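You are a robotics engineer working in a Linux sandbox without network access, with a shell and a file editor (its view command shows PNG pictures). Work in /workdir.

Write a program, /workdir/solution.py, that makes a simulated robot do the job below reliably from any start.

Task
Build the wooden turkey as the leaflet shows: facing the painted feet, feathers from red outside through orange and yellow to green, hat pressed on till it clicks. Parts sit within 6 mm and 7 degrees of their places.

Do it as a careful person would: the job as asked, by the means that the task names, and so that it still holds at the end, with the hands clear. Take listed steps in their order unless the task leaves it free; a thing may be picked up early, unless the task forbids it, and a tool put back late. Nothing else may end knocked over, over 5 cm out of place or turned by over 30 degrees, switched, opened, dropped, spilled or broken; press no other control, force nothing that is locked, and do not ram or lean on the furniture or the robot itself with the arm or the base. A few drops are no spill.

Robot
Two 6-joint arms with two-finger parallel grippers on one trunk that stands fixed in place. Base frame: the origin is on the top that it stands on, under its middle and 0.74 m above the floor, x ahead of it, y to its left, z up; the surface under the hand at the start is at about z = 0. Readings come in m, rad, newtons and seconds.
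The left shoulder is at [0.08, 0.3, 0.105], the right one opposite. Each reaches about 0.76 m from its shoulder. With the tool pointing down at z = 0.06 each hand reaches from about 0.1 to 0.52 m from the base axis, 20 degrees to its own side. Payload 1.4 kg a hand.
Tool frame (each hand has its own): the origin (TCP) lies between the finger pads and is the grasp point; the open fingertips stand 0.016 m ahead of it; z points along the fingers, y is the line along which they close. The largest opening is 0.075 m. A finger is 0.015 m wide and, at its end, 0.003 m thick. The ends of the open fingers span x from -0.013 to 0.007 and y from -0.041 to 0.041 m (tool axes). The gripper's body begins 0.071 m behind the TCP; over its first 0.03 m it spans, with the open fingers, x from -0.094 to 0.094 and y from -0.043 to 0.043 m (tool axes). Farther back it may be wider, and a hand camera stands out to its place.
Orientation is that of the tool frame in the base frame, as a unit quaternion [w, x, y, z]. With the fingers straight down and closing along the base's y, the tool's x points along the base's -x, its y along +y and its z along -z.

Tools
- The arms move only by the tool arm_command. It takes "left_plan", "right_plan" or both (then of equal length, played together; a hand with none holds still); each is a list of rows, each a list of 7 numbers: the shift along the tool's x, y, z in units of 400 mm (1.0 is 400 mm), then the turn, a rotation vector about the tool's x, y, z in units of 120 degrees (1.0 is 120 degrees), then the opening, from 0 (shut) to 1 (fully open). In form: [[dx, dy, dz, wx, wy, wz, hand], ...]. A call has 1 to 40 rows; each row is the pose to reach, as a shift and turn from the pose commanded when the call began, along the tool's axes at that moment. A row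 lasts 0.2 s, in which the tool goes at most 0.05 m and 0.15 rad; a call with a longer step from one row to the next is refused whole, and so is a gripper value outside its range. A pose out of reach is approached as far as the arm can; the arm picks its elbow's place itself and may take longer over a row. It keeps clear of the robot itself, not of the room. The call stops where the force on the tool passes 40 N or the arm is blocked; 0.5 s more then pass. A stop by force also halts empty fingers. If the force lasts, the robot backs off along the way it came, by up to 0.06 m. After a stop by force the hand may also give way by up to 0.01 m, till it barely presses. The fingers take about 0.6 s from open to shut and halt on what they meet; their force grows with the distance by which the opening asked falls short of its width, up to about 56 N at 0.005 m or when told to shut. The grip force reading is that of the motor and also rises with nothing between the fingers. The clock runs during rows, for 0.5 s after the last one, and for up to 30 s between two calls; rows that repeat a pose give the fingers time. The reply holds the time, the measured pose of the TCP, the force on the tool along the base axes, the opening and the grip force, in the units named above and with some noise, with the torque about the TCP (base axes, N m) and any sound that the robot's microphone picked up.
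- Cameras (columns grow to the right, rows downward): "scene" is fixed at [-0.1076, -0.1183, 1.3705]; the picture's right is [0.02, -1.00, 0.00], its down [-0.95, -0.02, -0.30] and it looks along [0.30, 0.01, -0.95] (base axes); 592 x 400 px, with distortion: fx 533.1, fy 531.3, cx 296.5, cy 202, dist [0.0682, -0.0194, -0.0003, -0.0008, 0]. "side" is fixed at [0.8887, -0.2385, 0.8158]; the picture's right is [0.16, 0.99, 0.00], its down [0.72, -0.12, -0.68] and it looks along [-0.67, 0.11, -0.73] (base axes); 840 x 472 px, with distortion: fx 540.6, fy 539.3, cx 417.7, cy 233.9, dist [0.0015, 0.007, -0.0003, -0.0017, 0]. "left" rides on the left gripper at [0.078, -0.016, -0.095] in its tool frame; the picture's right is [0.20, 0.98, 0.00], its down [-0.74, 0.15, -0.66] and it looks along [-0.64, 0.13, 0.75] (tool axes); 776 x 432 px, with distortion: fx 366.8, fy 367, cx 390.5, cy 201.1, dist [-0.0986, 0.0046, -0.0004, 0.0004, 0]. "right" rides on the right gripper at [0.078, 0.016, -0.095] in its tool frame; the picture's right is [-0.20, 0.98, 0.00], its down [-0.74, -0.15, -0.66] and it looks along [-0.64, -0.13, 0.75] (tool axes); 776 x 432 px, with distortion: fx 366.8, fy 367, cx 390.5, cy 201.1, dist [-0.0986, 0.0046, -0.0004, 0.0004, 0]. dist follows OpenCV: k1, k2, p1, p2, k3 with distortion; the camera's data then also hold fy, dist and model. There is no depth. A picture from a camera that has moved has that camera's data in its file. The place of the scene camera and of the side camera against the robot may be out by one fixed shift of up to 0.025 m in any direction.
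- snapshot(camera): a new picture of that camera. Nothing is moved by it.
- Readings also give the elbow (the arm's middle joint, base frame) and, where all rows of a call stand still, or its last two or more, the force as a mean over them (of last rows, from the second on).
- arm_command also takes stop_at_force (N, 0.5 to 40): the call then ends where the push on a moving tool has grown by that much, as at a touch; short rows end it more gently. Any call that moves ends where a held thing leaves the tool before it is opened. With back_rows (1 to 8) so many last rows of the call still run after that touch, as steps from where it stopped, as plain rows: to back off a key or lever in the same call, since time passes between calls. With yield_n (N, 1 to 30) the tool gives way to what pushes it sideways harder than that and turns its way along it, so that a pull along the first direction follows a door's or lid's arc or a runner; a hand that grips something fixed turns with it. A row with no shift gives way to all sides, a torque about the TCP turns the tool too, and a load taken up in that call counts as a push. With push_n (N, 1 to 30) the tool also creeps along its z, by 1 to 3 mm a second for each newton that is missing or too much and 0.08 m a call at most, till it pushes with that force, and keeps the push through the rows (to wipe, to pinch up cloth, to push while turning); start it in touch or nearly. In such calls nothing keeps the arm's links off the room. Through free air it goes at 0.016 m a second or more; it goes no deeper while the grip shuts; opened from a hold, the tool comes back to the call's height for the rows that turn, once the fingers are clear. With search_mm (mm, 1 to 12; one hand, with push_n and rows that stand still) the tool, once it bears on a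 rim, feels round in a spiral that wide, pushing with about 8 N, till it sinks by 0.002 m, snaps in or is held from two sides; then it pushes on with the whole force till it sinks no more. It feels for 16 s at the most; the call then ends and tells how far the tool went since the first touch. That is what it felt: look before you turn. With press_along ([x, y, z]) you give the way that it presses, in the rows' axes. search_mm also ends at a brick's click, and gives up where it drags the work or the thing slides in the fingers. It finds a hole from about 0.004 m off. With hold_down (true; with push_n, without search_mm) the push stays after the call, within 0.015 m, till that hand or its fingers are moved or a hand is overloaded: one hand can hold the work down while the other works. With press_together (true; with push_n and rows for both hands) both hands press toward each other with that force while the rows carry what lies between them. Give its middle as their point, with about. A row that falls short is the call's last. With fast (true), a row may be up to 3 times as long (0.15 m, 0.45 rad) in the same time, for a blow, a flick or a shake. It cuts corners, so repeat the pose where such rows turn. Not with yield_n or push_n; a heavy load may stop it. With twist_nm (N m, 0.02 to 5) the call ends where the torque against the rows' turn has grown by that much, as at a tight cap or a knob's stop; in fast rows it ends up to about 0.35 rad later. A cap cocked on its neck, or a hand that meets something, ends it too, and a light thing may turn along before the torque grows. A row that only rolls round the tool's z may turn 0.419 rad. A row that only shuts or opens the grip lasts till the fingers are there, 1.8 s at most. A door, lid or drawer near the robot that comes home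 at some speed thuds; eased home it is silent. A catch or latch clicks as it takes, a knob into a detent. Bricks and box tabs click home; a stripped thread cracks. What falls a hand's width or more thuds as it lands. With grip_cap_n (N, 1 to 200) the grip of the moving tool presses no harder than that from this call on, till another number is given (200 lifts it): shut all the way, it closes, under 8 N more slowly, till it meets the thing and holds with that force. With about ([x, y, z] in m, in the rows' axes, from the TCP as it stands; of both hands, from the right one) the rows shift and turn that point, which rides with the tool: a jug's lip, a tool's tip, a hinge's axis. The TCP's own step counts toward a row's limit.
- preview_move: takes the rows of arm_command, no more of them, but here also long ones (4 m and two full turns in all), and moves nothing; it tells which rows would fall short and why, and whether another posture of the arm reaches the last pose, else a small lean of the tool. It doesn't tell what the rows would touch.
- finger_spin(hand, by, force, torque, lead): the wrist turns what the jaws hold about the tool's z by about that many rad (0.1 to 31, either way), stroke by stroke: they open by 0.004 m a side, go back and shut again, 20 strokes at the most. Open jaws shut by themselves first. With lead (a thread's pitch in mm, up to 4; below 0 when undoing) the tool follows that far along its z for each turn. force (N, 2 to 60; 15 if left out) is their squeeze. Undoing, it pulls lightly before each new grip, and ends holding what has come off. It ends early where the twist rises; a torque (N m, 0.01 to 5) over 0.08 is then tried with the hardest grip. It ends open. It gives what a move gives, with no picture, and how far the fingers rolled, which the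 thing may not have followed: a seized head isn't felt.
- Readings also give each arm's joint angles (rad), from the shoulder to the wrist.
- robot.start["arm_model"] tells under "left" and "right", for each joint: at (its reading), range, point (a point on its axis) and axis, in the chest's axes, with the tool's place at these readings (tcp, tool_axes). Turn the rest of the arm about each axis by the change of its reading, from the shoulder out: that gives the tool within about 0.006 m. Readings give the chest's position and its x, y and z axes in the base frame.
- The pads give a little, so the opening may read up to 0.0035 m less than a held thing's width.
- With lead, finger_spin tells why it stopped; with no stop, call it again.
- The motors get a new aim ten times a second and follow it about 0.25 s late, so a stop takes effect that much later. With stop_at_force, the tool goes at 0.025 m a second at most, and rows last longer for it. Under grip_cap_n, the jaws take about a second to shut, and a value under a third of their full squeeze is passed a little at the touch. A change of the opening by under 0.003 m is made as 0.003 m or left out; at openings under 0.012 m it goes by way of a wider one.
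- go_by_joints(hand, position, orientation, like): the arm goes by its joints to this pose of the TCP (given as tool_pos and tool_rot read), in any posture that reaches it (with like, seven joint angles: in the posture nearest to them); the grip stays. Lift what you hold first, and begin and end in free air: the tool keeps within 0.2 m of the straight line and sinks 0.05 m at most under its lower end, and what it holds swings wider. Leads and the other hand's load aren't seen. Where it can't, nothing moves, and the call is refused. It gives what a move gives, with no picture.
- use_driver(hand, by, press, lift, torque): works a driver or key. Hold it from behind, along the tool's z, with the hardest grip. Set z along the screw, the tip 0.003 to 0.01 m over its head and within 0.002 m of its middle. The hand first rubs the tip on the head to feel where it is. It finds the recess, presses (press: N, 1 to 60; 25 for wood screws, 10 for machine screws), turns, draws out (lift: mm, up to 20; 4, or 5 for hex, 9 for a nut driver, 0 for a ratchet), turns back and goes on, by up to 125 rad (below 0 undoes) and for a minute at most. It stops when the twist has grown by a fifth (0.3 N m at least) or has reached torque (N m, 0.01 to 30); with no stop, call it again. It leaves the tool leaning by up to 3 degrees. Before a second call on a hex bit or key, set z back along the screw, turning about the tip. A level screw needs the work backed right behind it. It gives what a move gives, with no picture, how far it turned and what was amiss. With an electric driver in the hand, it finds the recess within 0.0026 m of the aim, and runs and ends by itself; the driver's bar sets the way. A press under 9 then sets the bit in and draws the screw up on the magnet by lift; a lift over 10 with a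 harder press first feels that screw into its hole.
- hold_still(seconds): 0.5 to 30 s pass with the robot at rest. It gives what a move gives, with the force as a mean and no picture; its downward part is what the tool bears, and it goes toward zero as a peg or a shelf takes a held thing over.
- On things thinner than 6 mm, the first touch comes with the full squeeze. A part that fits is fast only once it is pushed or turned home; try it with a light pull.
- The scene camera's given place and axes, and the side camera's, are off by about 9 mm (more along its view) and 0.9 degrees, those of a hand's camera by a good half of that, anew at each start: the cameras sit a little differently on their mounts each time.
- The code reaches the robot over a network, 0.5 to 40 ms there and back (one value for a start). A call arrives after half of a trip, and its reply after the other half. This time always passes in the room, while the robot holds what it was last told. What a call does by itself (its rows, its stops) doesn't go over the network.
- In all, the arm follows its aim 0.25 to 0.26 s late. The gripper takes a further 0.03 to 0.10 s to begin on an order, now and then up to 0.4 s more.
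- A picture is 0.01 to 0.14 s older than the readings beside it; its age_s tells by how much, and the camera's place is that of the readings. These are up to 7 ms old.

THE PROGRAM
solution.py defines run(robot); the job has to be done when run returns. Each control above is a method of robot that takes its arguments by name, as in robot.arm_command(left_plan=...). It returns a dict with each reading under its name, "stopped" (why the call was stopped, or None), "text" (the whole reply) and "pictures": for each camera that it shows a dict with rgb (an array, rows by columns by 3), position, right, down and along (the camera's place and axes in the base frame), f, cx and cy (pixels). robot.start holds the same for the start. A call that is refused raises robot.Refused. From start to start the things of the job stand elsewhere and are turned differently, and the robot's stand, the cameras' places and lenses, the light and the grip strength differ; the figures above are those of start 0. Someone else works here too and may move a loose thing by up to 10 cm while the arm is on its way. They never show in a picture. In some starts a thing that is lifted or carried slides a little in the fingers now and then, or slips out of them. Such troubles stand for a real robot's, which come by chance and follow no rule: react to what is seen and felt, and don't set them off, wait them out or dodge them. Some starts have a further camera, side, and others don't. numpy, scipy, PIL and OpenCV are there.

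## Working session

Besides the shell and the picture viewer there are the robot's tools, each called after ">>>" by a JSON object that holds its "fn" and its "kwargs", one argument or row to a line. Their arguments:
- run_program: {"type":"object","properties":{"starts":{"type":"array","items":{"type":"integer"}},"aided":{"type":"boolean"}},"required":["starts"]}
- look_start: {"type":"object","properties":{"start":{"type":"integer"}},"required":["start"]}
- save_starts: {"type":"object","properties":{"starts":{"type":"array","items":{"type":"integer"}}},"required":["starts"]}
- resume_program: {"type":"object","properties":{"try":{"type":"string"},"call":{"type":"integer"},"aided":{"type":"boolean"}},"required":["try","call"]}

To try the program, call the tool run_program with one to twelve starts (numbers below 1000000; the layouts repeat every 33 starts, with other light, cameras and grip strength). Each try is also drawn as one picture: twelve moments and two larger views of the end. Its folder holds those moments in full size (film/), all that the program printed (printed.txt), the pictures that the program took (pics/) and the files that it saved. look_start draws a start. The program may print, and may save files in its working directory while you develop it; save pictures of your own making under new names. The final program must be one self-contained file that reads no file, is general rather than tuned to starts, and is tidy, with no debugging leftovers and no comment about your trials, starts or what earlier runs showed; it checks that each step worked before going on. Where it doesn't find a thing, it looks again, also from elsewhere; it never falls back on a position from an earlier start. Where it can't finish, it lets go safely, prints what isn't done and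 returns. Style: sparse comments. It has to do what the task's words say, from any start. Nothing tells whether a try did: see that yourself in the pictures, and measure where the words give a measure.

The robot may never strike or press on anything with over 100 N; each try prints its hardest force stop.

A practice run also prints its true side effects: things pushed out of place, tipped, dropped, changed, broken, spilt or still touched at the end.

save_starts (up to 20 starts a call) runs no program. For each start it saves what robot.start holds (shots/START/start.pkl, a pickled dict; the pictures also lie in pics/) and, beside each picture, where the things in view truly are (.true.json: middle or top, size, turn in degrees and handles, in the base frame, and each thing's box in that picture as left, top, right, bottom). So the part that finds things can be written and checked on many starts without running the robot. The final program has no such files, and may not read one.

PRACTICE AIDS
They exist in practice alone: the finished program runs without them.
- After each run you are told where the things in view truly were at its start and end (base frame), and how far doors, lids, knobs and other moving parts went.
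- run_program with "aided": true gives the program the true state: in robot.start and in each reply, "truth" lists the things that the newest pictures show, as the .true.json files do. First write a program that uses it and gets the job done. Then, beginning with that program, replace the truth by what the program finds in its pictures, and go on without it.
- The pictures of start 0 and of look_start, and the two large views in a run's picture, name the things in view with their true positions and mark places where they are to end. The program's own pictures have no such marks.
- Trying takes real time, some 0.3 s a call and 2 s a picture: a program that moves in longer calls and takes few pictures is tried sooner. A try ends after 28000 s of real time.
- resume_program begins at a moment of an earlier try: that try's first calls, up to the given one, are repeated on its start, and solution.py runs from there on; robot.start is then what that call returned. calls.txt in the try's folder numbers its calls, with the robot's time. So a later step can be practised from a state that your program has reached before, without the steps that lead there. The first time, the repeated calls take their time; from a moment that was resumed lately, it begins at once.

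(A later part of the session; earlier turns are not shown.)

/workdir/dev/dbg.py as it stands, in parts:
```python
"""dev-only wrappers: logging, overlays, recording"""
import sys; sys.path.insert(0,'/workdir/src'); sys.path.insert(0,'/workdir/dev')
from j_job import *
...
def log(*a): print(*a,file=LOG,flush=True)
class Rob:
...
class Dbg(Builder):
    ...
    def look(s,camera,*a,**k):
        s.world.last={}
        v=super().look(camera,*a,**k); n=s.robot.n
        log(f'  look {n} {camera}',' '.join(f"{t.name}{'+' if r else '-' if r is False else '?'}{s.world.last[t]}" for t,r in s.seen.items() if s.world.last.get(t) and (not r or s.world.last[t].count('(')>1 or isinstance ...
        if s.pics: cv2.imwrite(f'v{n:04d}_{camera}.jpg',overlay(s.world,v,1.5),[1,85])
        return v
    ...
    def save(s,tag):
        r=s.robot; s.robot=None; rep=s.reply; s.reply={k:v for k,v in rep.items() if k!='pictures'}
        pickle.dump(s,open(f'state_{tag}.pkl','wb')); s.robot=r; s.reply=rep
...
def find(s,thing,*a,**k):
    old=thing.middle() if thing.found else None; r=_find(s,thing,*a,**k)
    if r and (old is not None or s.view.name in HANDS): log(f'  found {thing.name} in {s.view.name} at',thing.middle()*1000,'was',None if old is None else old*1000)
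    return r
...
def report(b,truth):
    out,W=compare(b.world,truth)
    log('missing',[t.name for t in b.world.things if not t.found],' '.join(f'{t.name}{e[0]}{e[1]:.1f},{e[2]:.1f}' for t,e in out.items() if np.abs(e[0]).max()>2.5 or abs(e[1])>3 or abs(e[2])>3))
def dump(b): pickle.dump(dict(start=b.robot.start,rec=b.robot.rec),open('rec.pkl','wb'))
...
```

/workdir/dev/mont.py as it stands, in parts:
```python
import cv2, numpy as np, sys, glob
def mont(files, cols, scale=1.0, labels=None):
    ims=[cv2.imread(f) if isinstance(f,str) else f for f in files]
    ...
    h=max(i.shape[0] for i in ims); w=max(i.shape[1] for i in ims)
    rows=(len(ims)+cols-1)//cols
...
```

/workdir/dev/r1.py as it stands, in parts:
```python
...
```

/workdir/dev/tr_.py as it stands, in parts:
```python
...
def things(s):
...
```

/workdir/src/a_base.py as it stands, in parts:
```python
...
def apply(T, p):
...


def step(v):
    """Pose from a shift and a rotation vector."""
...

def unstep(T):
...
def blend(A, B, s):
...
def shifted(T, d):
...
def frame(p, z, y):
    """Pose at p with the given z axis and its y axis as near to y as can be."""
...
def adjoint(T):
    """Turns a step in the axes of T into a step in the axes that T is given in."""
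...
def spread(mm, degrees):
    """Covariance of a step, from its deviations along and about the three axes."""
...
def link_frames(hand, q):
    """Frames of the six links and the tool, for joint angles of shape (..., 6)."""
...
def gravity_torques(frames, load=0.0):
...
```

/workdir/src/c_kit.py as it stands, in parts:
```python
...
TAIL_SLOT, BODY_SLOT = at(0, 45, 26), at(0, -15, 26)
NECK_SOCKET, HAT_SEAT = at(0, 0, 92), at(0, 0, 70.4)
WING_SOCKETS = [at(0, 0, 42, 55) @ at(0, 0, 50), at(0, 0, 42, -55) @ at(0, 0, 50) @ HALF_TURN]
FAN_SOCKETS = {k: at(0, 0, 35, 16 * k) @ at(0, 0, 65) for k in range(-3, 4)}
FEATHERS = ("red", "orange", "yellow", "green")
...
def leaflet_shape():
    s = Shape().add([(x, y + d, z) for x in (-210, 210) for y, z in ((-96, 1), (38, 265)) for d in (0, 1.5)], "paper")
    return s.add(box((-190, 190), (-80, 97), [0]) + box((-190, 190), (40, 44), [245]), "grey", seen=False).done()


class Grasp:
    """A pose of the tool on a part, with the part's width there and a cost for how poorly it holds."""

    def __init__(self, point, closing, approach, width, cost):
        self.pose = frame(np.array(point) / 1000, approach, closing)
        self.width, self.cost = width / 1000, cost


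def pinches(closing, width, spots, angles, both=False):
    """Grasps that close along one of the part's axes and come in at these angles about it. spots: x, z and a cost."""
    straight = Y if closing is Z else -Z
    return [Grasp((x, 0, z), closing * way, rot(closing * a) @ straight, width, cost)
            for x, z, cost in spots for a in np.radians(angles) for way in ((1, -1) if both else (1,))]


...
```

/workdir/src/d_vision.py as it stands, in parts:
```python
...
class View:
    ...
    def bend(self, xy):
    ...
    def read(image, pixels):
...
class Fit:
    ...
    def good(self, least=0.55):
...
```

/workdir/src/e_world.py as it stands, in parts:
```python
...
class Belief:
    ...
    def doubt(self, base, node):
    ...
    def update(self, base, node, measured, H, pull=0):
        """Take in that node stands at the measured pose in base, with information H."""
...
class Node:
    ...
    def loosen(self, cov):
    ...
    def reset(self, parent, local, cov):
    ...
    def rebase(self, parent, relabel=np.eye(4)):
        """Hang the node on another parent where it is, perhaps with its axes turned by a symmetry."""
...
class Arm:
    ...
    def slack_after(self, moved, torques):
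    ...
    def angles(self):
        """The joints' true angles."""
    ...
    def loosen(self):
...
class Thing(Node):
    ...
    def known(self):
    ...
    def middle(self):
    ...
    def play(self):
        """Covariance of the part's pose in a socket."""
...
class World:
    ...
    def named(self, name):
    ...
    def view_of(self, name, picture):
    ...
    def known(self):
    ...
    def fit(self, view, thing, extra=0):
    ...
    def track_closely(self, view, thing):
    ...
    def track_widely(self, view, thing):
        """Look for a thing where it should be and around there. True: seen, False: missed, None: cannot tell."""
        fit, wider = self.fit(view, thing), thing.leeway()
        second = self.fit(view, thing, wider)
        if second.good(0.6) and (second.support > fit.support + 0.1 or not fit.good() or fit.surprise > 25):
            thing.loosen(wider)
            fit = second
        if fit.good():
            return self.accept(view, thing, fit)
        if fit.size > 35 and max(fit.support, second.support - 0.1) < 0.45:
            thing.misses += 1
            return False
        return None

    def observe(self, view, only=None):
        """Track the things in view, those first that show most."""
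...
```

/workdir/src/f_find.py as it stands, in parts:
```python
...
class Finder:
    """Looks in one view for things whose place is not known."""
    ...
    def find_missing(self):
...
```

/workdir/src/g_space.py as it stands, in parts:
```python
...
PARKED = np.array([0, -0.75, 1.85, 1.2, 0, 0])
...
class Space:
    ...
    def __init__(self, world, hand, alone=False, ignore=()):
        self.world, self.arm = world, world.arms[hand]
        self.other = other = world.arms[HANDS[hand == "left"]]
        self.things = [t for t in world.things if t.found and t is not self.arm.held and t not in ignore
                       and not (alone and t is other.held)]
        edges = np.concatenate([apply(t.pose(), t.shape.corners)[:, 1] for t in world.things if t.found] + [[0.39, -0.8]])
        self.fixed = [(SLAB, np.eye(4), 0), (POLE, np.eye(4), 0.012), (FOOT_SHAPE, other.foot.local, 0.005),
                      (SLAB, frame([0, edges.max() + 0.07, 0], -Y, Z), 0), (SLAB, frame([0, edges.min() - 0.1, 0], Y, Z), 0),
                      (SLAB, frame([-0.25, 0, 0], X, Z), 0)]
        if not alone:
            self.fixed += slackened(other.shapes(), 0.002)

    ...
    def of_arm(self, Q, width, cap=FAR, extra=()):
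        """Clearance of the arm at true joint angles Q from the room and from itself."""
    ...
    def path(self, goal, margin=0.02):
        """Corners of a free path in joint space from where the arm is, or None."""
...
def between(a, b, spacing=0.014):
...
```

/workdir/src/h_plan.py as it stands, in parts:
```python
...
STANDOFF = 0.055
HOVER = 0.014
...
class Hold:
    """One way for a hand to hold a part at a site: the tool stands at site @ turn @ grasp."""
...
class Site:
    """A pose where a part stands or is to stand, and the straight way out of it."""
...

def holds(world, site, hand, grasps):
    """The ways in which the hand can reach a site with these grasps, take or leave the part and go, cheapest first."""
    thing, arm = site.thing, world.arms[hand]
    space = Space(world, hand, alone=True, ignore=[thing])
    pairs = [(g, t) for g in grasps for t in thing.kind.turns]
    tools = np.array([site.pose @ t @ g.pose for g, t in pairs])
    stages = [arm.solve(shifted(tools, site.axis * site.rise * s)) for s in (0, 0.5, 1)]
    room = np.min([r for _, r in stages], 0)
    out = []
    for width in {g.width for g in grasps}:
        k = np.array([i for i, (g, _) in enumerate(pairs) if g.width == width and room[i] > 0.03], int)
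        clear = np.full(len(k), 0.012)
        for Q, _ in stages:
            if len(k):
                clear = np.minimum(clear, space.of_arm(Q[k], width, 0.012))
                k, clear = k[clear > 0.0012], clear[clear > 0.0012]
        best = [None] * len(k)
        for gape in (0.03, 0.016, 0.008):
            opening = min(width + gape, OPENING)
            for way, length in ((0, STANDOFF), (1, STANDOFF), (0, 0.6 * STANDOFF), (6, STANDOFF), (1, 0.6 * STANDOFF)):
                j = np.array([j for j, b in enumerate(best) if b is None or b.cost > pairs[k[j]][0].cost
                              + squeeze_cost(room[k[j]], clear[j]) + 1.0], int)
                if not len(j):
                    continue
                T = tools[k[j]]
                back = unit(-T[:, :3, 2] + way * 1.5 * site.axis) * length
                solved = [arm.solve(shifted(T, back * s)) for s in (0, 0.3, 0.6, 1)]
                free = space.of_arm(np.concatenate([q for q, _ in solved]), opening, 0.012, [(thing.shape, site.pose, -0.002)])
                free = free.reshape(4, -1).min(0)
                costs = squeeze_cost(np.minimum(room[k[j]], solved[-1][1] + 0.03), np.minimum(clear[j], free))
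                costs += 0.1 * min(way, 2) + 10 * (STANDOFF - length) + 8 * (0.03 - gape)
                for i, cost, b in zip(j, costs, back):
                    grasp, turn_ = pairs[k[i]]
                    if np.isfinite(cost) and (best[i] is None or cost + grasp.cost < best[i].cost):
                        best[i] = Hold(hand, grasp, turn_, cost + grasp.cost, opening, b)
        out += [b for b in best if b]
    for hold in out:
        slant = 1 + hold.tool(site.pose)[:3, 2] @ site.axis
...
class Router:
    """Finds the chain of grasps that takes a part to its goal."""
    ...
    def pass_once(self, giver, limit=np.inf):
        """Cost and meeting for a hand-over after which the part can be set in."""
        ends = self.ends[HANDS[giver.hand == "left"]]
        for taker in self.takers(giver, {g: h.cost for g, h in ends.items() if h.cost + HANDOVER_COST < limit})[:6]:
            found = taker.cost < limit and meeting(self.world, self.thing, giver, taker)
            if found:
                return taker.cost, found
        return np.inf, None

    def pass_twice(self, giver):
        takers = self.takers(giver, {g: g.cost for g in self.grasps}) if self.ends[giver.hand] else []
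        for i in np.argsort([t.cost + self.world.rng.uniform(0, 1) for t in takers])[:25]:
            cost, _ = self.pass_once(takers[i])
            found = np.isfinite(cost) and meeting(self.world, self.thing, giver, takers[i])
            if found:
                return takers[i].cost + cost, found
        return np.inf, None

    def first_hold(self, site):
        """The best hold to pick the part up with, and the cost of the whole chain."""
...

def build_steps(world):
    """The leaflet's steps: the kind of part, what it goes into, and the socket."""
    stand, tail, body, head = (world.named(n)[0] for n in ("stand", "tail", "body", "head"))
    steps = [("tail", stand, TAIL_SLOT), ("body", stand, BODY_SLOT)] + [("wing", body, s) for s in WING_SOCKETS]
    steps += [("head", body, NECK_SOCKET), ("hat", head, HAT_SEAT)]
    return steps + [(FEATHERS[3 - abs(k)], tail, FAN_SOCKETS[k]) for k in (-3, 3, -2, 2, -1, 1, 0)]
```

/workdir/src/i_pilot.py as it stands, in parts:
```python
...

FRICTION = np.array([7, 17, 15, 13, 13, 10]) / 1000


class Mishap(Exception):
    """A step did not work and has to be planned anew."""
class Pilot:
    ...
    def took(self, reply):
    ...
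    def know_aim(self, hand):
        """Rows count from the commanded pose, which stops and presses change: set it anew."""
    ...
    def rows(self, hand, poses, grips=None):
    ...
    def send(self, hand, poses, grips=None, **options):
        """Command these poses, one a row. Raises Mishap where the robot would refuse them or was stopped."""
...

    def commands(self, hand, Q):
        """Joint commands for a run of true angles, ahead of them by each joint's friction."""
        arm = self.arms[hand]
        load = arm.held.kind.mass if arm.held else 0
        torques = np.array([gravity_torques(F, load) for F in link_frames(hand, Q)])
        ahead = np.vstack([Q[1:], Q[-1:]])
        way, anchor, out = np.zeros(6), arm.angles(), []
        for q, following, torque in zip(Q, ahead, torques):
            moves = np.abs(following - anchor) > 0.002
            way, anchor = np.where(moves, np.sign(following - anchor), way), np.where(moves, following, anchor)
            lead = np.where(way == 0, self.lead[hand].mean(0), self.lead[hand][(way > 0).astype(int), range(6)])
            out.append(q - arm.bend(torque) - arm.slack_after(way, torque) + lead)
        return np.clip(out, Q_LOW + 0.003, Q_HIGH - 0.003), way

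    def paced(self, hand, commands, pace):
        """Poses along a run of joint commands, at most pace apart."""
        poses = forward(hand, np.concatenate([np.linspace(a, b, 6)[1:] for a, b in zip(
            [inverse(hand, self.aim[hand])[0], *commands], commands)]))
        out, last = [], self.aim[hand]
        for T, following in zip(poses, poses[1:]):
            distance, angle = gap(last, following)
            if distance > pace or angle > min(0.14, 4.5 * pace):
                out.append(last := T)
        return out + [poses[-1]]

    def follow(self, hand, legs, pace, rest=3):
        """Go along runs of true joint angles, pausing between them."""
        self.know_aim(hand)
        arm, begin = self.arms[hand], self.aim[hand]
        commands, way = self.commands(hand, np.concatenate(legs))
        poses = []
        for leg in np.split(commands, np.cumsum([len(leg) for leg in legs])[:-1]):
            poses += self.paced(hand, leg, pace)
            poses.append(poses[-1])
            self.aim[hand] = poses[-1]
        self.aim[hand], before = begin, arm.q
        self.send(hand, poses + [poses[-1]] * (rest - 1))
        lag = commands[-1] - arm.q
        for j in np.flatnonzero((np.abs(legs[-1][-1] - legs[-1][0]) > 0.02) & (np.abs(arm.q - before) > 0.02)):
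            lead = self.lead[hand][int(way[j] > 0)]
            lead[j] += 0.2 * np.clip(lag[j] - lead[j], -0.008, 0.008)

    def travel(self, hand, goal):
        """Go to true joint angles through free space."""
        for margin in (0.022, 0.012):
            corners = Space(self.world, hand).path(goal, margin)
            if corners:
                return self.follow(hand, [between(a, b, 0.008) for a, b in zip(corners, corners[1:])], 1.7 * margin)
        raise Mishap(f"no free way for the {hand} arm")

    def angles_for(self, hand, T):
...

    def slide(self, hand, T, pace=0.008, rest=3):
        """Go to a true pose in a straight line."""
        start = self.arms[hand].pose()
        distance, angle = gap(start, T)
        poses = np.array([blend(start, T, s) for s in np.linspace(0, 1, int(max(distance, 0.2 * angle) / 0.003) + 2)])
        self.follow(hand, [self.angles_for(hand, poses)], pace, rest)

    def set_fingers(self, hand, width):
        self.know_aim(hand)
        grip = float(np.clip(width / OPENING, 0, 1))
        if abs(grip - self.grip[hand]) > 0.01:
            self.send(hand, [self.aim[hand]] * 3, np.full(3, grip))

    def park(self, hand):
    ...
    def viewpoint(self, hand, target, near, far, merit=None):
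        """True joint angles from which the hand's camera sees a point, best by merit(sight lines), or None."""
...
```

```bash
cd /workdir; python - <<'EOF'
P='src/i_pilot.py'
s=open(P).read()
s=s.replace('''FRICTION = np.array([7, 17, 15, 13, 13, 10]) / 1000
''','''FRICTION = np.array([7, 16, 17, 14, 14, 10]) / 1000
STIFFNESS = np.array([80, 80, 80, 10, 10, 10])
''')
a=s.index('    def commands(self'); b=s.index('    def paced(')
s=s[:a]+'''    def commands(self, hand, Q):
        """Joint commands for a run of true angles, ahead of them by each joint's friction and the load's pull."""
        arm = self.arms[hand]
        load = arm.held.kind.mass if arm.held else 0
        way, anchor, run, out = np.zeros(6), arm.angles(), np.zeros(6), []
        for q, following, frames in zip(Q, np.vstack([Q[1:], Q[-1:]]), link_frames(hand, Q)):
            change = np.where(np.abs(following - anchor) > 0.002, following - anchor, 0)
            run = np.where(change * way < 0, change, run + change)
            way, anchor = np.sign(run), anchor + change
            lead = np.where(way == 0, self.lead[hand].mean(0), self.lead[hand][(way > 0).astype(int), range(6)])
            torque = gravity_torques(frames, load)
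            reading = q - arm.bend(torque) - arm.slack_after(way, torque)
            out.append(reading + lead - (torque - gravity_torques(frames)) / STIFFNESS)
        return np.clip(out, Q_LOW + 0.003, Q_HIGH - 0.003), reading, run

'''+s[b:]
a=s.index('    def follow(self'); b=s.index('    def travel(')
s=s[:a]+'''    def follow(self, hand, legs, pace, touching=False):
        """Go along runs of true joint angles, pausing between them. In free air, learn the friction from how far they trail."""
        self.know_aim(hand)
        arm, begin = self.arms[hand], self.aim[hand]
        commands, expected, run = self.commands(hand, np.concatenate(legs))
        poses = []
        for leg in np.split(commands, np.cumsum([len(leg) for leg in legs])[:-1]):
            poses += self.paced(hand, leg, pace)
            poses.append(poses[-1])
            self.aim[hand] = poses[-1]
        self.aim[hand] = begin
        self.send(hand, poses)
        clean = (np.abs(run) > 0.007) & (commands[-1] > Q_LOW + 0.004) & (commands[-1] < Q_HIGH - 0.004)
        for j in np.flatnonzero(clean) if not touching else ():
            self.lead[hand][int(run[j] > 0), j] += 0.4 * np.clip(expected[j] - arm.q[j], -0.015, 0.015)

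'''+s[b:]
a=s.index('    def slide(self'); b=s.index('    def set_fingers(')
s=s[:a]+'''    def slide(self, hand, *goals, pace=0.01, touching=False):
        """Go through true poses in straight lines."""
        poses = [self.arms[hand].pose()]
        for goal in goals:
            start = poses[-1]
            distance, angle = gap(start, goal)
            poses += [blend(start, goal, s) for s in np.linspace(0, 1, int(max(distance, 0.2 * angle) / 0.002) + 2)[1:]]
        self.follow(hand, [self.angles_for(hand, np.array(poses))], pace, touching)

    def relax(self, hand):
        """Stop pressing on whatever the hand touches."""
        self.aim[hand] = None
        self.know_aim(hand)

'''+s[b:]
open(P,'w').write(s)

P='src/g_space.py'
s=open(P).read()
s=s.replace('''        self.things = [t for t in world.things if t.found and t is not self.arm.held and t not in ignore
                       and not (alone and t is other.held)]
        edges = np.concatenate([apply(t.pose(), t.shape.corners)[:, 1] for t in world.things if t.found] + [[0.39, -0.8]])''',
'''        self.things = [t for t in world.known() if t is not self.arm.held and t not in ignore and not (alone and t is other.held)]
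        edges = np.concatenate([apply(t.pose(), t.shape.corners)[:, 1] for t in world.known() if t.parent is None] + [[0.39, -0.8]])''')
open(P,'w').write(s)

P='src/h_plan.py'
s=open(P).read()
a=s.index('def build_steps')
s=s[:a]+'''class Step:
    """One step of the leaflet: a kind of part goes into a socket of another."""

    def __init__(self, name, owner, socket):
        self.name, self.owner, self.socket, self.part, self.failures = name, owner, socket, None, 0

    def pose(self):
        return self.owner.pose() @ self.socket

    def done(self):
        return self.part is not None and self.part.found and self.part.parent is self.owner


def build_steps(world):
    stand, tail, body, head = (world.named(n)[0] for n in ("stand", "tail", "body", "head"))
    steps = [("tail", stand, TAIL_SLOT), ("body", stand, BODY_SLOT)] + [("wing", body, s) for s in WING_SOCKETS]
    steps += [("head", body, NECK_SOCKET), ("hat", head, HAT_SEAT)]
    steps += [(FEATHERS[3 - abs(k)], tail, FAN_SOCKETS[k]) for k in (-3, 3, -2, 2, -1, 1, 0)]
    return [Step(*s) for s in steps]
'''
s=s.replace('''        """Cost and meeting for a hand-over after which the part can be set in."""
''','''        """Cost and meeting for a hand-over after which the part can be set in."""
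        giver = Hold(giver.hand, giver.grasp, np.eye(4), 0)
''')
s=s.replace('''    def pass_twice(self, giver):
''','''    def pass_twice(self, giver):
        giver = Hold(giver.hand, giver.grasp, np.eye(4), 0)
''')
s=s.replace('''def holds(world, site, hand, grasps):''','''def holds(world, site, hand, grasps, grace=0.0):''')
s=s.replace('''    room = np.min([r for _, r in stages], 0)
''','''    room = np.min([r for _, r in stages], 0) + 20 * grace
''')
s=s.replace("space.of_arm(Q[k], width, 0.012))","space.of_arm(Q[k], width, 0.012) + grace)")
s=s.replace("free = free.reshape(4, -1).min(0)","free = free.reshape(4, -1).min(0) + grace")
s=s.replace("solved[-1][1] + 0.03)","solved[-1][1] + 0.03 + 20 * grace)")
open(P,'w').write(s)

P='src/c_kit.py'
s=open(P).read()
s=s.replace('''    def __init__(self, point, closing, approach, width, cost):
        self.pose = frame(np.array(point) / 1000, approach, closing)
        self.width, self.cost = width / 1000, cost
''','''    def __init__(self, T, width, cost):
        self.pose, self.width, self.cost = T, width, cost
''')
s=s.replace("Grasp((x, 0, z), closing * way, rot(closing * a) @ straight, width, cost)","Grasp(frame([x / 1000, 0, z / 1000], rot(closing * a) @ straight, closing * way), width / 1000, cost)")
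s=s.replace("for y in (-96, 1), (38, 265))","XX")
s=s.replace("((-96, 1), (38, 265))","((-88, 1), (40, 265))")
open(P,'w').write(s)
EOF
cat > src/j_job.py <<'EOF'
from i_pilot import *

# ---------------------------------------------------------------- the job


def other_hand(hand):
    return HANDS[hand == "left"]


class Builder(Pilot):
    def __init__(self, robot):
        super().__init__(robot)
        self.fixed_cameras = [name for name in self.world.cameras if name not in HANDS]
        self.steps = build_steps(self.world)

    # ---- finding

    def scan(self, view):
        """Search a view for what is missing or not where it was."""
        finder = Finder(self.world, view)
        finder.find_missing()
        for thing in self.world.known():
            if self.seen[thing] is False and not self.world.track_closely(view, thing) and not finder.find(thing, 0.7):
                thing.found = thing.misses < 2

    def survey(self):
        world = self.world
        for camera in self.fixed_cameras:
            view = world.view_of(camera, self.robot.start["pictures"][camera])
            self.seen = world.observe(view)
            self.scan(view)
        for hand, arm in self.arms.items():
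            raised = arm.angles() - 0.55 * np.eye(6)[1]
            self.follow(hand, [between(arm.angles(), raised), between(raised, PARKED)], 0.035)
        for camera in self.fixed_cameras:
            self.scan(self.look(camera))
        for hand in HANDS:
            for target in sorted((t for t in world.things[:3] if t.found), key=lambda t: np.linalg.norm(t.middle() - FOOT[hand]))[:2]:
                self.look_at(hand, target.middle())
            self.park(hand)

    def look_at(self, hand, point):
        q = self.viewpoint(hand, point, 0.3, 0.45)
        if q is not None:
            self.travel(hand, q)
            self.scan(self.look(hand))

    # ---- taking

    def site_of(self, thing):
        return Site(thing, thing.pose(), thing.parent is not None)

    def close_on(self, thing, hold):
        """Shut the fingers on a part and hang it on that hand."""
        hand, arm = hold.hand, self.arms[hold.hand]
        self.set_fingers(hand, 0)
        if abs(arm.width - hold.grasp.width + 0.0015) > 0.0035:
            raise Mishap(f"the fingers shut to {arm.width * 1000:.0f} mm on the {thing.name}")
        thing.rebase(arm, hold.turn)
        arm.held, arm.grasp = thing, hold.grasp
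        A = adjoint(inv(thing.local))
        thing.loosen(A @ spread(np.array([0.4, 2.5, 0.4]), np.array([2.5, 0.8, 2.5])) @ A.T)
        self.centre_in_hand(arm)

    def centre_in_hand(self, arm):
        """A gripped part lies midway between the pads and square to them."""
        thing, G = arm.held, arm.grasp.pose
        off = unstep(thing.local @ G)
        square = step(off * [1, 0, 1, 0, 1, 0]) @ inv(G)
        lean = 0.3 if abs(G[1, 1]) > 0.9 and thing.name != "hat" else 3.0
        A = adjoint(thing.local)
        H = A.T @ np.diag([0, 1 / 0.0002 ** 2, 0, 1 / rad(lean) ** 2, 0, 1 / rad(lean) ** 2]) @ A
        self.world.belief.update(arm, thing, square, H)

    def reach_for(self, thing, hold):
        """From the standoff to the grasp, by the hand's own camera."""
        hand, arm = hold.hand, self.arms[hold.hand]
        for share in (1, 0.35):
            if share < 1:
                self.slide(hand, shifted(hold.tool(thing.pose()), hold.back * share))
            self.look(hand)
            if self.seen[thing] is False:
                raise Mishap(f"the {thing.name} is not where it was")
        for _ in range(3):
            self.slide(hand, hold.tool(thing.pose()), pace=0.006)
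            if gap(arm.pose(), hold.tool(thing.pose()))[0] < 0.0025:
                break

    def pick(self, thing, hold):
        hand, arm = hold.hand, self.arms[hold.hand]
        self.park(other_hand(hand))
        self.set_fingers(hand, hold.opening)
        self.travel(hand, self.angles_for(hand, shifted(hold.tool(thing.pose()), hold.back)))
        self.reach_for(thing, hold)
        site = self.site_of(thing)
        self.close_on(thing, hold)
        self.slide(hand, shifted(arm.pose(), site.axis * site.rise), pace=0.007)
        self.look(hand)

    def hand_over(self, thing, meeting):
        giver, taker = self.arms[meeting.giver.hand], meeting.taker
        self.park(taker.hand)
        self.set_fingers(taker.hand, taker.opening)
        self.travel(giver.hand, self.angles_for(giver.hand, meeting.site @ inv(thing.local)))
        T = taker.tool(thing.pose())
        taker.back = -STANDOFF * T[:3, 2]
        self.travel(taker.hand, self.angles_for(taker.hand, shifted(T, taker.back)))
        self.look(giver.hand)
        self.reach_for(thing, taker)
        self.close_on(thing, taker)
        giver.held = None
        self.set_fingers(giver.hand, giver.grasp.width + 0.016)
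        self.slide(giver.hand, giver.pose() @ pose(-0.045 * Z))
        self.look(taker.hand)
        self.park(giver.hand)

    # ---- setting in

    def tip_offset(self, step, thing):
        """Where the tip of the part's tenon is, from the middle of the socket's mouth."""
        return apply(inv(step.pose()) @ thing.pose(), -Z * thing.kind.tenon)

    def tip_doubt(self, step, thing):
        A = (inv(step.pose()) @ thing.pose())[:3, :3] @ adjoint(pose(Z * thing.kind.tenon))[:3]
        return A @ self.world.belief.doubt(step.owner, thing) @ A.T

    def seat(self, step, thing, hold):
        hand, depth = hold.hand, thing.kind.tenon

        def tool(height):
            return step.pose() @ pose(Z * (height + depth)) @ hold.turn @ inv(thing.local)

        self.travel(hand, self.angles_for(hand, tool(HOVER)))
        self.look(hand)
        self.tip_offset(step, thing)
        for attempt in range(4):
            if attempt:
                self.slide(hand, tool(0.011), pace=0.006)
            self.slide(hand, tool(0.008), tool(0.003), pace=0.004)
            self.look(hand)
            self.tip_offset(step, thing)
            self.slide(hand, tool(0.001), tool(-depth - 0.002), pace=0.004, touching=True)
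            if self.tip_offset(step, thing)[2] < 0.004 - depth:
                break
            self.look(hand)
            self.tip_offset(step, thing)
        else:
            raise Mishap(f"the {thing.name} does not go in")
        if thing.name == "hat":
            self.press_hat(hand, step)
        self.relax(hand)
        self.look(hand)
        self.tip_offset(step, thing)
        self.let_go(step, thing, hold)

    def press_hat(self, hand, step):
        for force in (8, 14, 20, 26, 30):
            along = -self.arms[hand].pose()[:3, :3].T @ step.pose()[:3, 2]
            self.took(self.robot.arm_command(**self.rows(hand, [np.eye(4) if self.aim[hand] is None else self.aim[hand]] * 12) if 0 else {hand + "_plan": [[0] * 7] * 12},
                                             push_n=force, press_along=along.tolist()))
            self.aim[hand] = None
            self.tip_offset(step, self.arms[hand].held)
            if "click" in self.reply["text"]:
                return

    def let_go(self, step, thing, hold):
        arm = self.arms[hold.hand]
        self.set_fingers(hold.hand, hold.opening)
        arm.held, step.part = None, thing
        thing.reset(step.owner, step.socket.copy(), thing.play() + spread(np.array([0, 0, 2]), 0))
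        self.slide(hold.hand, shifted(arm.pose(), hold.back))
        self.look(hold.hand)
        self.tip_offset(step, thing)

    def carry_out(self, step):
        world = self.world
        thing = next((arm.held for arm in self.arms.values() if arm.held), None)
        placed = [s.part for s in self.steps if s.done()]
        spare = [thing] if thing else [t for t in world.named(step.name) if t.known() and t not in placed]
        if not spare:
            raise Mishap(f"no {step.name} is in sight")
        router = Router(world, spare[0], Site(spare[0], step.pose(), True, True))
        if thing is None:
            plans = [(t, *Router(world, t, Site(t, step.pose(), True, True)).first_hold(self.site_of(t))) for t in spare]
            thing, hold, _ = min(plans, key=lambda p: p[2])
            if hold is None:
                raise Mishap(f"no way is found to set in the {step.name}")
            self.pick(thing, hold)
        for _ in range(4):
            arm = thing.parent
            goal = Site(thing, step.pose(), True, True)
            router = Router(world, thing, goal)
            actual = Grasp(inv(thing.local), arm.grasp.width, arm.grasp.cost)
            ends = holds(world, goal, arm.hand, [actual]) or holds(world, goal, arm.hand, [actual], 0.002)
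            giver = Hold(arm.hand, actual, np.eye(4), 0)
            meeting = router.pass_once(giver, ends[0].cost - 0.5 if ends else np.inf)[1]
            if ends and not meeting:
                return self.seat(step, thing, ends[0])
            meeting = meeting or router.pass_twice(giver)[1]
            if not meeting:
                break
            self.hand_over(thing, meeting)
        raise Mishap(f"no way is found to set in the {step.name} as it is held")
EOF
cat > solution.py <<'EOF'
import sys; sys.path.insert(0,'/workdir/dev')
from dbg import *
def run(robot):
    b=Dbg(Rob(robot))
    try:
        b.survey(); report(b,robot.start['truth'])
        for st in b.steps:
            try: b.carry_out(st)
            except Mishap:
                if any(a.held for a in b.arms.values()): break
    except Exception: log(traceback.format_exc())
    b.save('end'); dump(b); log('time',time.time()-b.robot.t0,b.robot.spent,b.robot.n,b.reply['t'])
EOF
cd dev; sed -i 's/b.robot.cur=out; b.search_view(kw\[.camera.\])/b.robot.cur=out; b.scan(b.look(kw["camera"]))/' r1.py; python r1.py 013_start0 60 | cut -c1-420 | grep -v foot | head -60
```

```text
  look 7 scene  [0 seen]
missing ['body', 'wing'] wing[ 0.5 -2.7 -0.3]-0.0,0.9 head[-0.1 -2.7  4.1]-178.2,5.0 green[ 0.5  2.7 -0.1]1.2,-1.2
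  look 8 side wing+(0.53,47,s1,x1)(0.55,47,s1,x1)(0.53,47,s1,x0) head-(0.38,64,s1,x8)(0.39,64,s1,x10)(0.46,67,s3,x5) [13 seen]
missing ['wing'] head[-1.   0.3  6.4]-179.8,-6.2
  look 11 left  [8 seen]
missing ['wing'] head[-1.   0.4  6.3]-179.8,-6.4
  look 14 left  [3 seen]
missing ['wing'] head[-0.9  0.7  6. ]-179.9,-6.8
  look 19 right wing?(0.54,22,s1,x0)(0.54,22,s1,x0)(0.63,20,s2,x0) [4 seen]
  found wing in right at [ 327.7 -433.9   31.7] was None
missing [] head[-0.9  0.7  5.9]180.0,-7.6
  look 22 right  [2 seen]
missing [] head[-0.9  0.7  5.5]179.9,-8.1
  look 29 right rack+(0.78,153,s3,x9)(0.88,156,s0,x2)(0.88,156,s10,x1) body+(0.77,166,s3,x11)(0.76,167,s1,x3)(0.76,167,s8,x0) wing+(0.68,132,s3,x4)(0.68,123,s0,x1)(0.69,123,s2,x0) wing+(0.70,208,s5,x9)(0.70,208,s2,x4)(0.69,208,s5,x1) head+(0.66,26,s1,x3)(0.73,26,s1,x3)(0.69,26,s7,x2) [6 seen]
missing [] head[-1.1  0.3  7.2]-179.3,-4.5
  look 32 right body+(0.70,148,s2,x1)(0.70,148,s0,x1)(0.49,121,s11,x1) wing+(0.70,179,s1,x0)(0.70,179,s0,x1)(0.70,179,s3,x0) wing+(0.76,206,s2,x0)(0.76,206,s1,x0)(0.76,206,s5,x0) head+(0.68,38,s0,x3)(0.70,37,s0,x2)(0.73,37,s7,x0) [6 seen]
missing [] head[-1.   0.2  8.3]-179.4,-2.5
  look 35 right tail?(0.59,176,s3,x1)(0.54,176,s1,x1)(0.57,176,s7,x0) body+(0.63,102,s1,x2)(0.63,102,s0,x1)(1.00,53,s13,x10) wing+(0.71,195,s1,x0)(0.71,195,s0,x1)(0.71,195,s3,x0) wing+(0.76,205,s2,x0)(0.78,207,s1,x0)(0.77,206,s5,x0) head?(0.49,28,s1,x1)(0.45,34,s0,x1)(0.39,28,s6,x0) [4 seen]
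missing [] body[ 6.8  7.8 -0.2]-15.7,0.1 head[-2.  -0.3  8.2]-179.4,-2.6
  look 40 right rack+(0.63,150,s2,x5)(0.63,150,s1,x1)(0.63,150,s10,x0) tail-(0.07,123,s3,x1)(0.05,125,s1,x1)(0.05,124,s7,x1) body+(0.67,98,s1,x10)(0.51,98,s1,x1)(0.77,94,s12,x3) wing+(0.74,182,s1,x3)(0.74,183,s0,x1)(0.75,183,s3,x0) wing+(0.75,216,s2,x2)(0.75,214,s4,x1)(0.75,213,s6,x1) head+(0.59,49,s1,x2)(0.57,49,s0,x1)(0.84,37,s7,x0) [5 seen]
missing [] body[ 3.2  4.3 -0.4]-10.9,1.9 head[-3.1 -0.6  8.2]-180.0,-0.5
  look 43 right stand+(0.70,281,s4,x9)(0.71,278,s2,x5)(0.71,279,s12,x5) tail-(0.12,141,s0,x0)(0.14,141,s0,x0)(0.12,141,s1,x0) wing+(0.76,176,s3,x3)(0.77,181,s1,x1)(0.77,181,s4,x0) [3 seen]
missing ['tail'] body[ 3.2  4.2 -0.4]-10.9,1.9 head[-3.1 -0.7  8.1]180.0,-0.5
  look 46 right stand+(0.63,287,s2,x5)(0.63,280,s1,x2)(0.67,287,s13,x1) wing+(0.70,146,s0,x0)(0.70,146,s0,x0)(0.70,146,s4,x0) [3 seen]
missing ['tail'] body[ 3.2  4.2 -0.4]-10.9,1.9 head[-3.1 -0.7  8.1]180.0,-0.5
  look 49 right stand+(0.67,284,s1,x2)(0.67,284,s1,x4)(0.67,284,s12,x1) wing+(0.72,144,s0,x0)(0.71,144,s0,x0)(0.72,144,s4,x0) [3 seen]
missing ['tail'] body[ 3.2  4.1 -0.4]-10.9,1.9 head[-3.  -0.7  8.2]180.0,-0.5
  look 52 right stand+(0.66,281,s1,x1)(0.65,281,s1,x1)(0.65,283,s13,x0) wing+(0.72,142,s0,x0)(0.72,142,s0,x0)(0.72,142,s4,x0) [3 seen]
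missing ['tail'] body[ 3.2  4.1 -0.4]-10.9,1.9 head[-3.  -0.8  8.2]180.0,-0.5
  look 54 right stand+(0.64,349,s2,x7)(0.65,349,s1,x7)(0.64,349,s12,x1) wing-(0.44,65,s0,x1)(0.44,65,s0,x1)(0.44,65,s5,x0) [2 seen]
missing ['tail'] body[ 3.2  4.1 -0.4]-10.9,1.9 head[-3.  -0.8  8.2]180.0,-0.5
  look 60 right stand+(0.67,248,s2,x3)(0.68,247,s1,x5)(0.68,249,s11,x3) wing+(0.77,115,s0,x0)(0.76,117,s0,x0)(0.82,117,s3,x0) [3 seen]
missing ['tail'] body[ 3.2  4.1 -0.4]-10.9,1.9 head[-3.1 -0.8  8.1]180.0,-0.5
```

```bash
cd /workdir; python - <<'EOF'
W='src/e_world.py'
s=open(W).read()
s=s.replace('''        if second.good(0.6) and (second.support > fit.support + 0.1 or not fit.good() or fit.surprise > 25):
''','''        better = second.support > fit.support + 0.1 and second.support * second.size > 1.08 * fit.support * fit.size
        if second.good(0.6) and (better or fit.good() and fit.surprise > 25):
''')
open(W,'w').write(s)
EOF
cd dev; python r1.py 013_start0 35 >/dev/null; python - <<'EOF'
from mont import *
cv2.imwrite('/tmp/m.jpg',mont(['/tmp/rp/v0029_right.jpg','/tmp/rp/v0035_right.jpg'],1,1.0))
EOF
```

```text
(no output)
```

View /tmp/m.jpg

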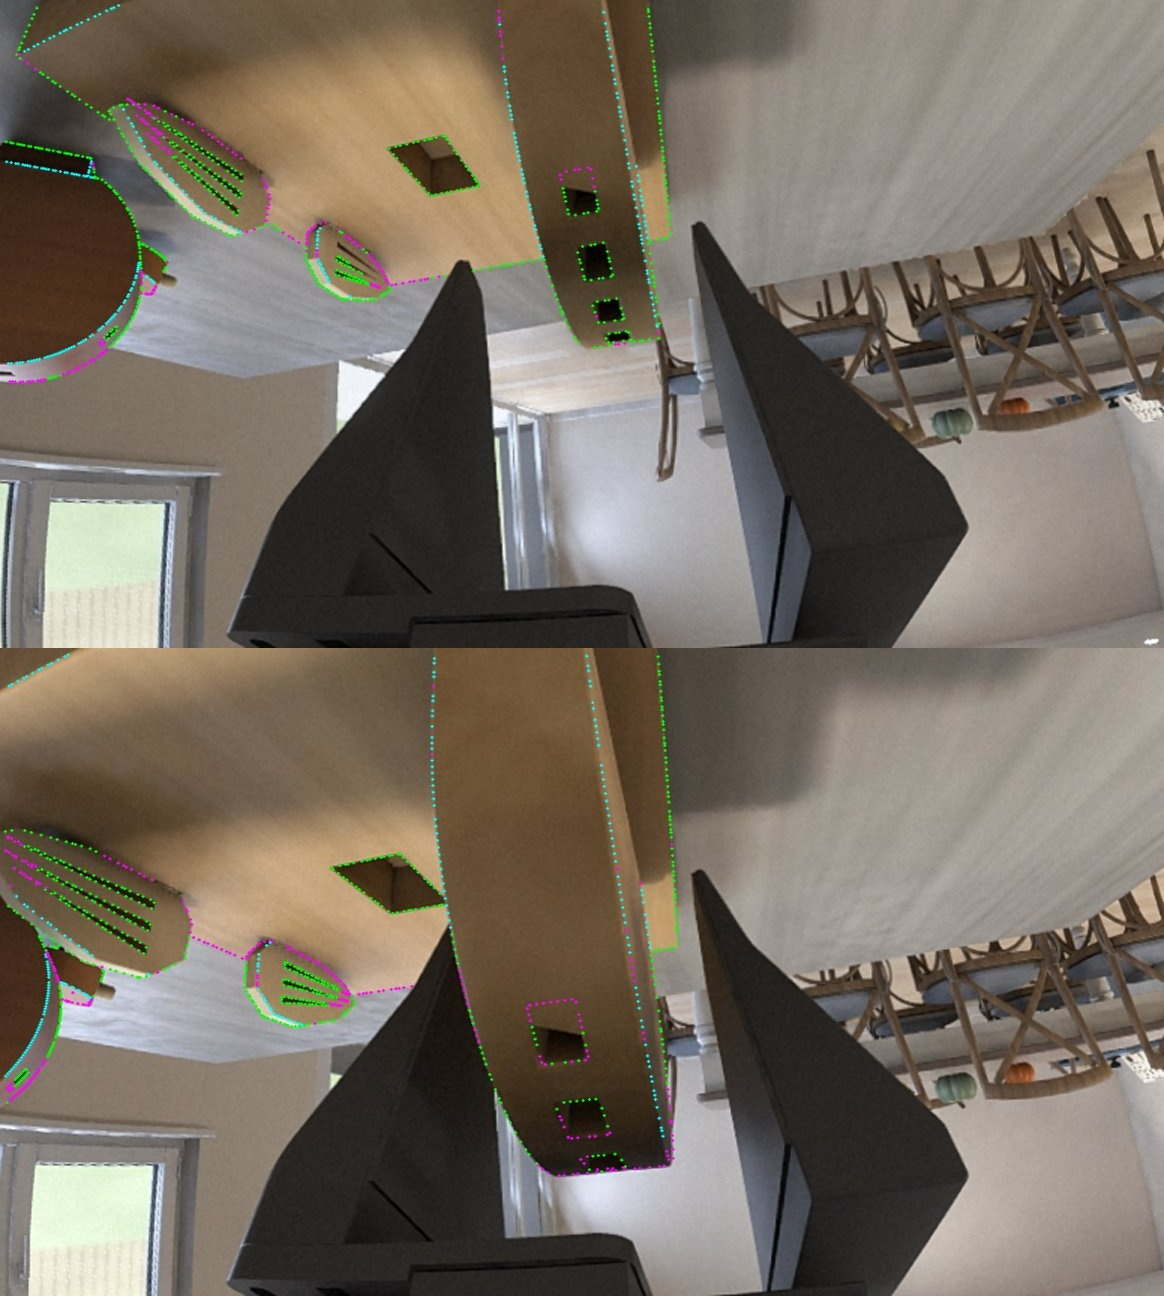

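>>> {"fn": "run_program", "kwargs": {
  "starts": [0],
  "aided": true
}}

```text
start 0: the program ran to its end; ended at 147 s after 132 calls; force stops 0; side effects: tk wing0 is still touched; tk wing0 does not stay where it was left; picture: runs/016_start0/film.png
truly, at the start (base frame, m): turkey stand middle [0.328, -0.109, 0.013], turned 173.0 degrees; tail block middle [0.464, -0.456, 0.069], turned -95.0 degrees; turkey body middle [0.202, -0.429, 0.053], turned 127.0 degrees; turkey wing middle [0.316, -0.429, 0.032], turned 85.0 degrees; turkey wing middle [0.306, -0.537, 0.032], turned -95.0 degrees; turkey head middle [0.15, -0.488, 0.009], turned 29.0 degrees; red feather middle [0.235, 0.199, 0.076], turned -117.0 degrees; orange feather middle [0.351, 0.231, 0.076], turned -117.0 degrees; yellow feather middle [0.279, 0.086, 0.076], turned -117.0 degrees; green feather middle [0.253, 0.244, 0.076], turned -117.0 degrees; yellow feather middle [0.327, 0.183, 0.076], turned -117.0 degrees; orange feather middle [0.21, 0.151, 0.076], turned -117.0 degrees; red feather middle [0.303, 0.134, 0.076], turned -117.0 degrees; turkey hat middle [0.17, -0.149, 0.015], turned 123.0 degrees; feather holder middle [0.272, 0.18, 0.011], turned -117.0 degrees; parts holder middle [0.386, -0.49, 0.013], turned -95.0 degrees
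truly, at the end (base frame, m): turkey stand middle [0.359, -0.104, 0.013], turned 166.0 degrees; tail block middle [0.349, -0.147, 0.069], turned -14.0 degrees; turkey body middle [0.367, -0.09, 0.067], turned 166.0 degrees; turkey wing middle [0.285, -0.076, 0.089], turned 172.0 degrees; turkey wing middle [0.306, -0.537, 0.032], turned -95.0 degrees; turkey head middle [0.15, -0.488, 0.009], turned 29.0 degrees; red feather middle [0.235, 0.199, 0.076], turned -117.0 degrees; orange feather middle [0.351, 0.231, 0.076], turned -117.0 degrees; yellow feather middle [0.279, 0.086, 0.076], turned -117.0 degrees; green feather middle [0.253, 0.244, 0.076], turned -117.0 degrees; yellow feather middle [0.327, 0.183, 0.076], turned -117.0 degrees; orange feather middle [0.21, 0.151, 0.076], turned -117.0 degrees; red feather middle [0.303, 0.134, 0.076], turned -117.0 degrees; turkey hat middle [0.17, -0.149, 0.015], turned 123.0 degrees; feather holder middle [0.272, 0.18, 0.011], turned -117.0 degrees; turkey leaflet middle [0.643, -0.107, 0.133], turned -89.0 degrees
```

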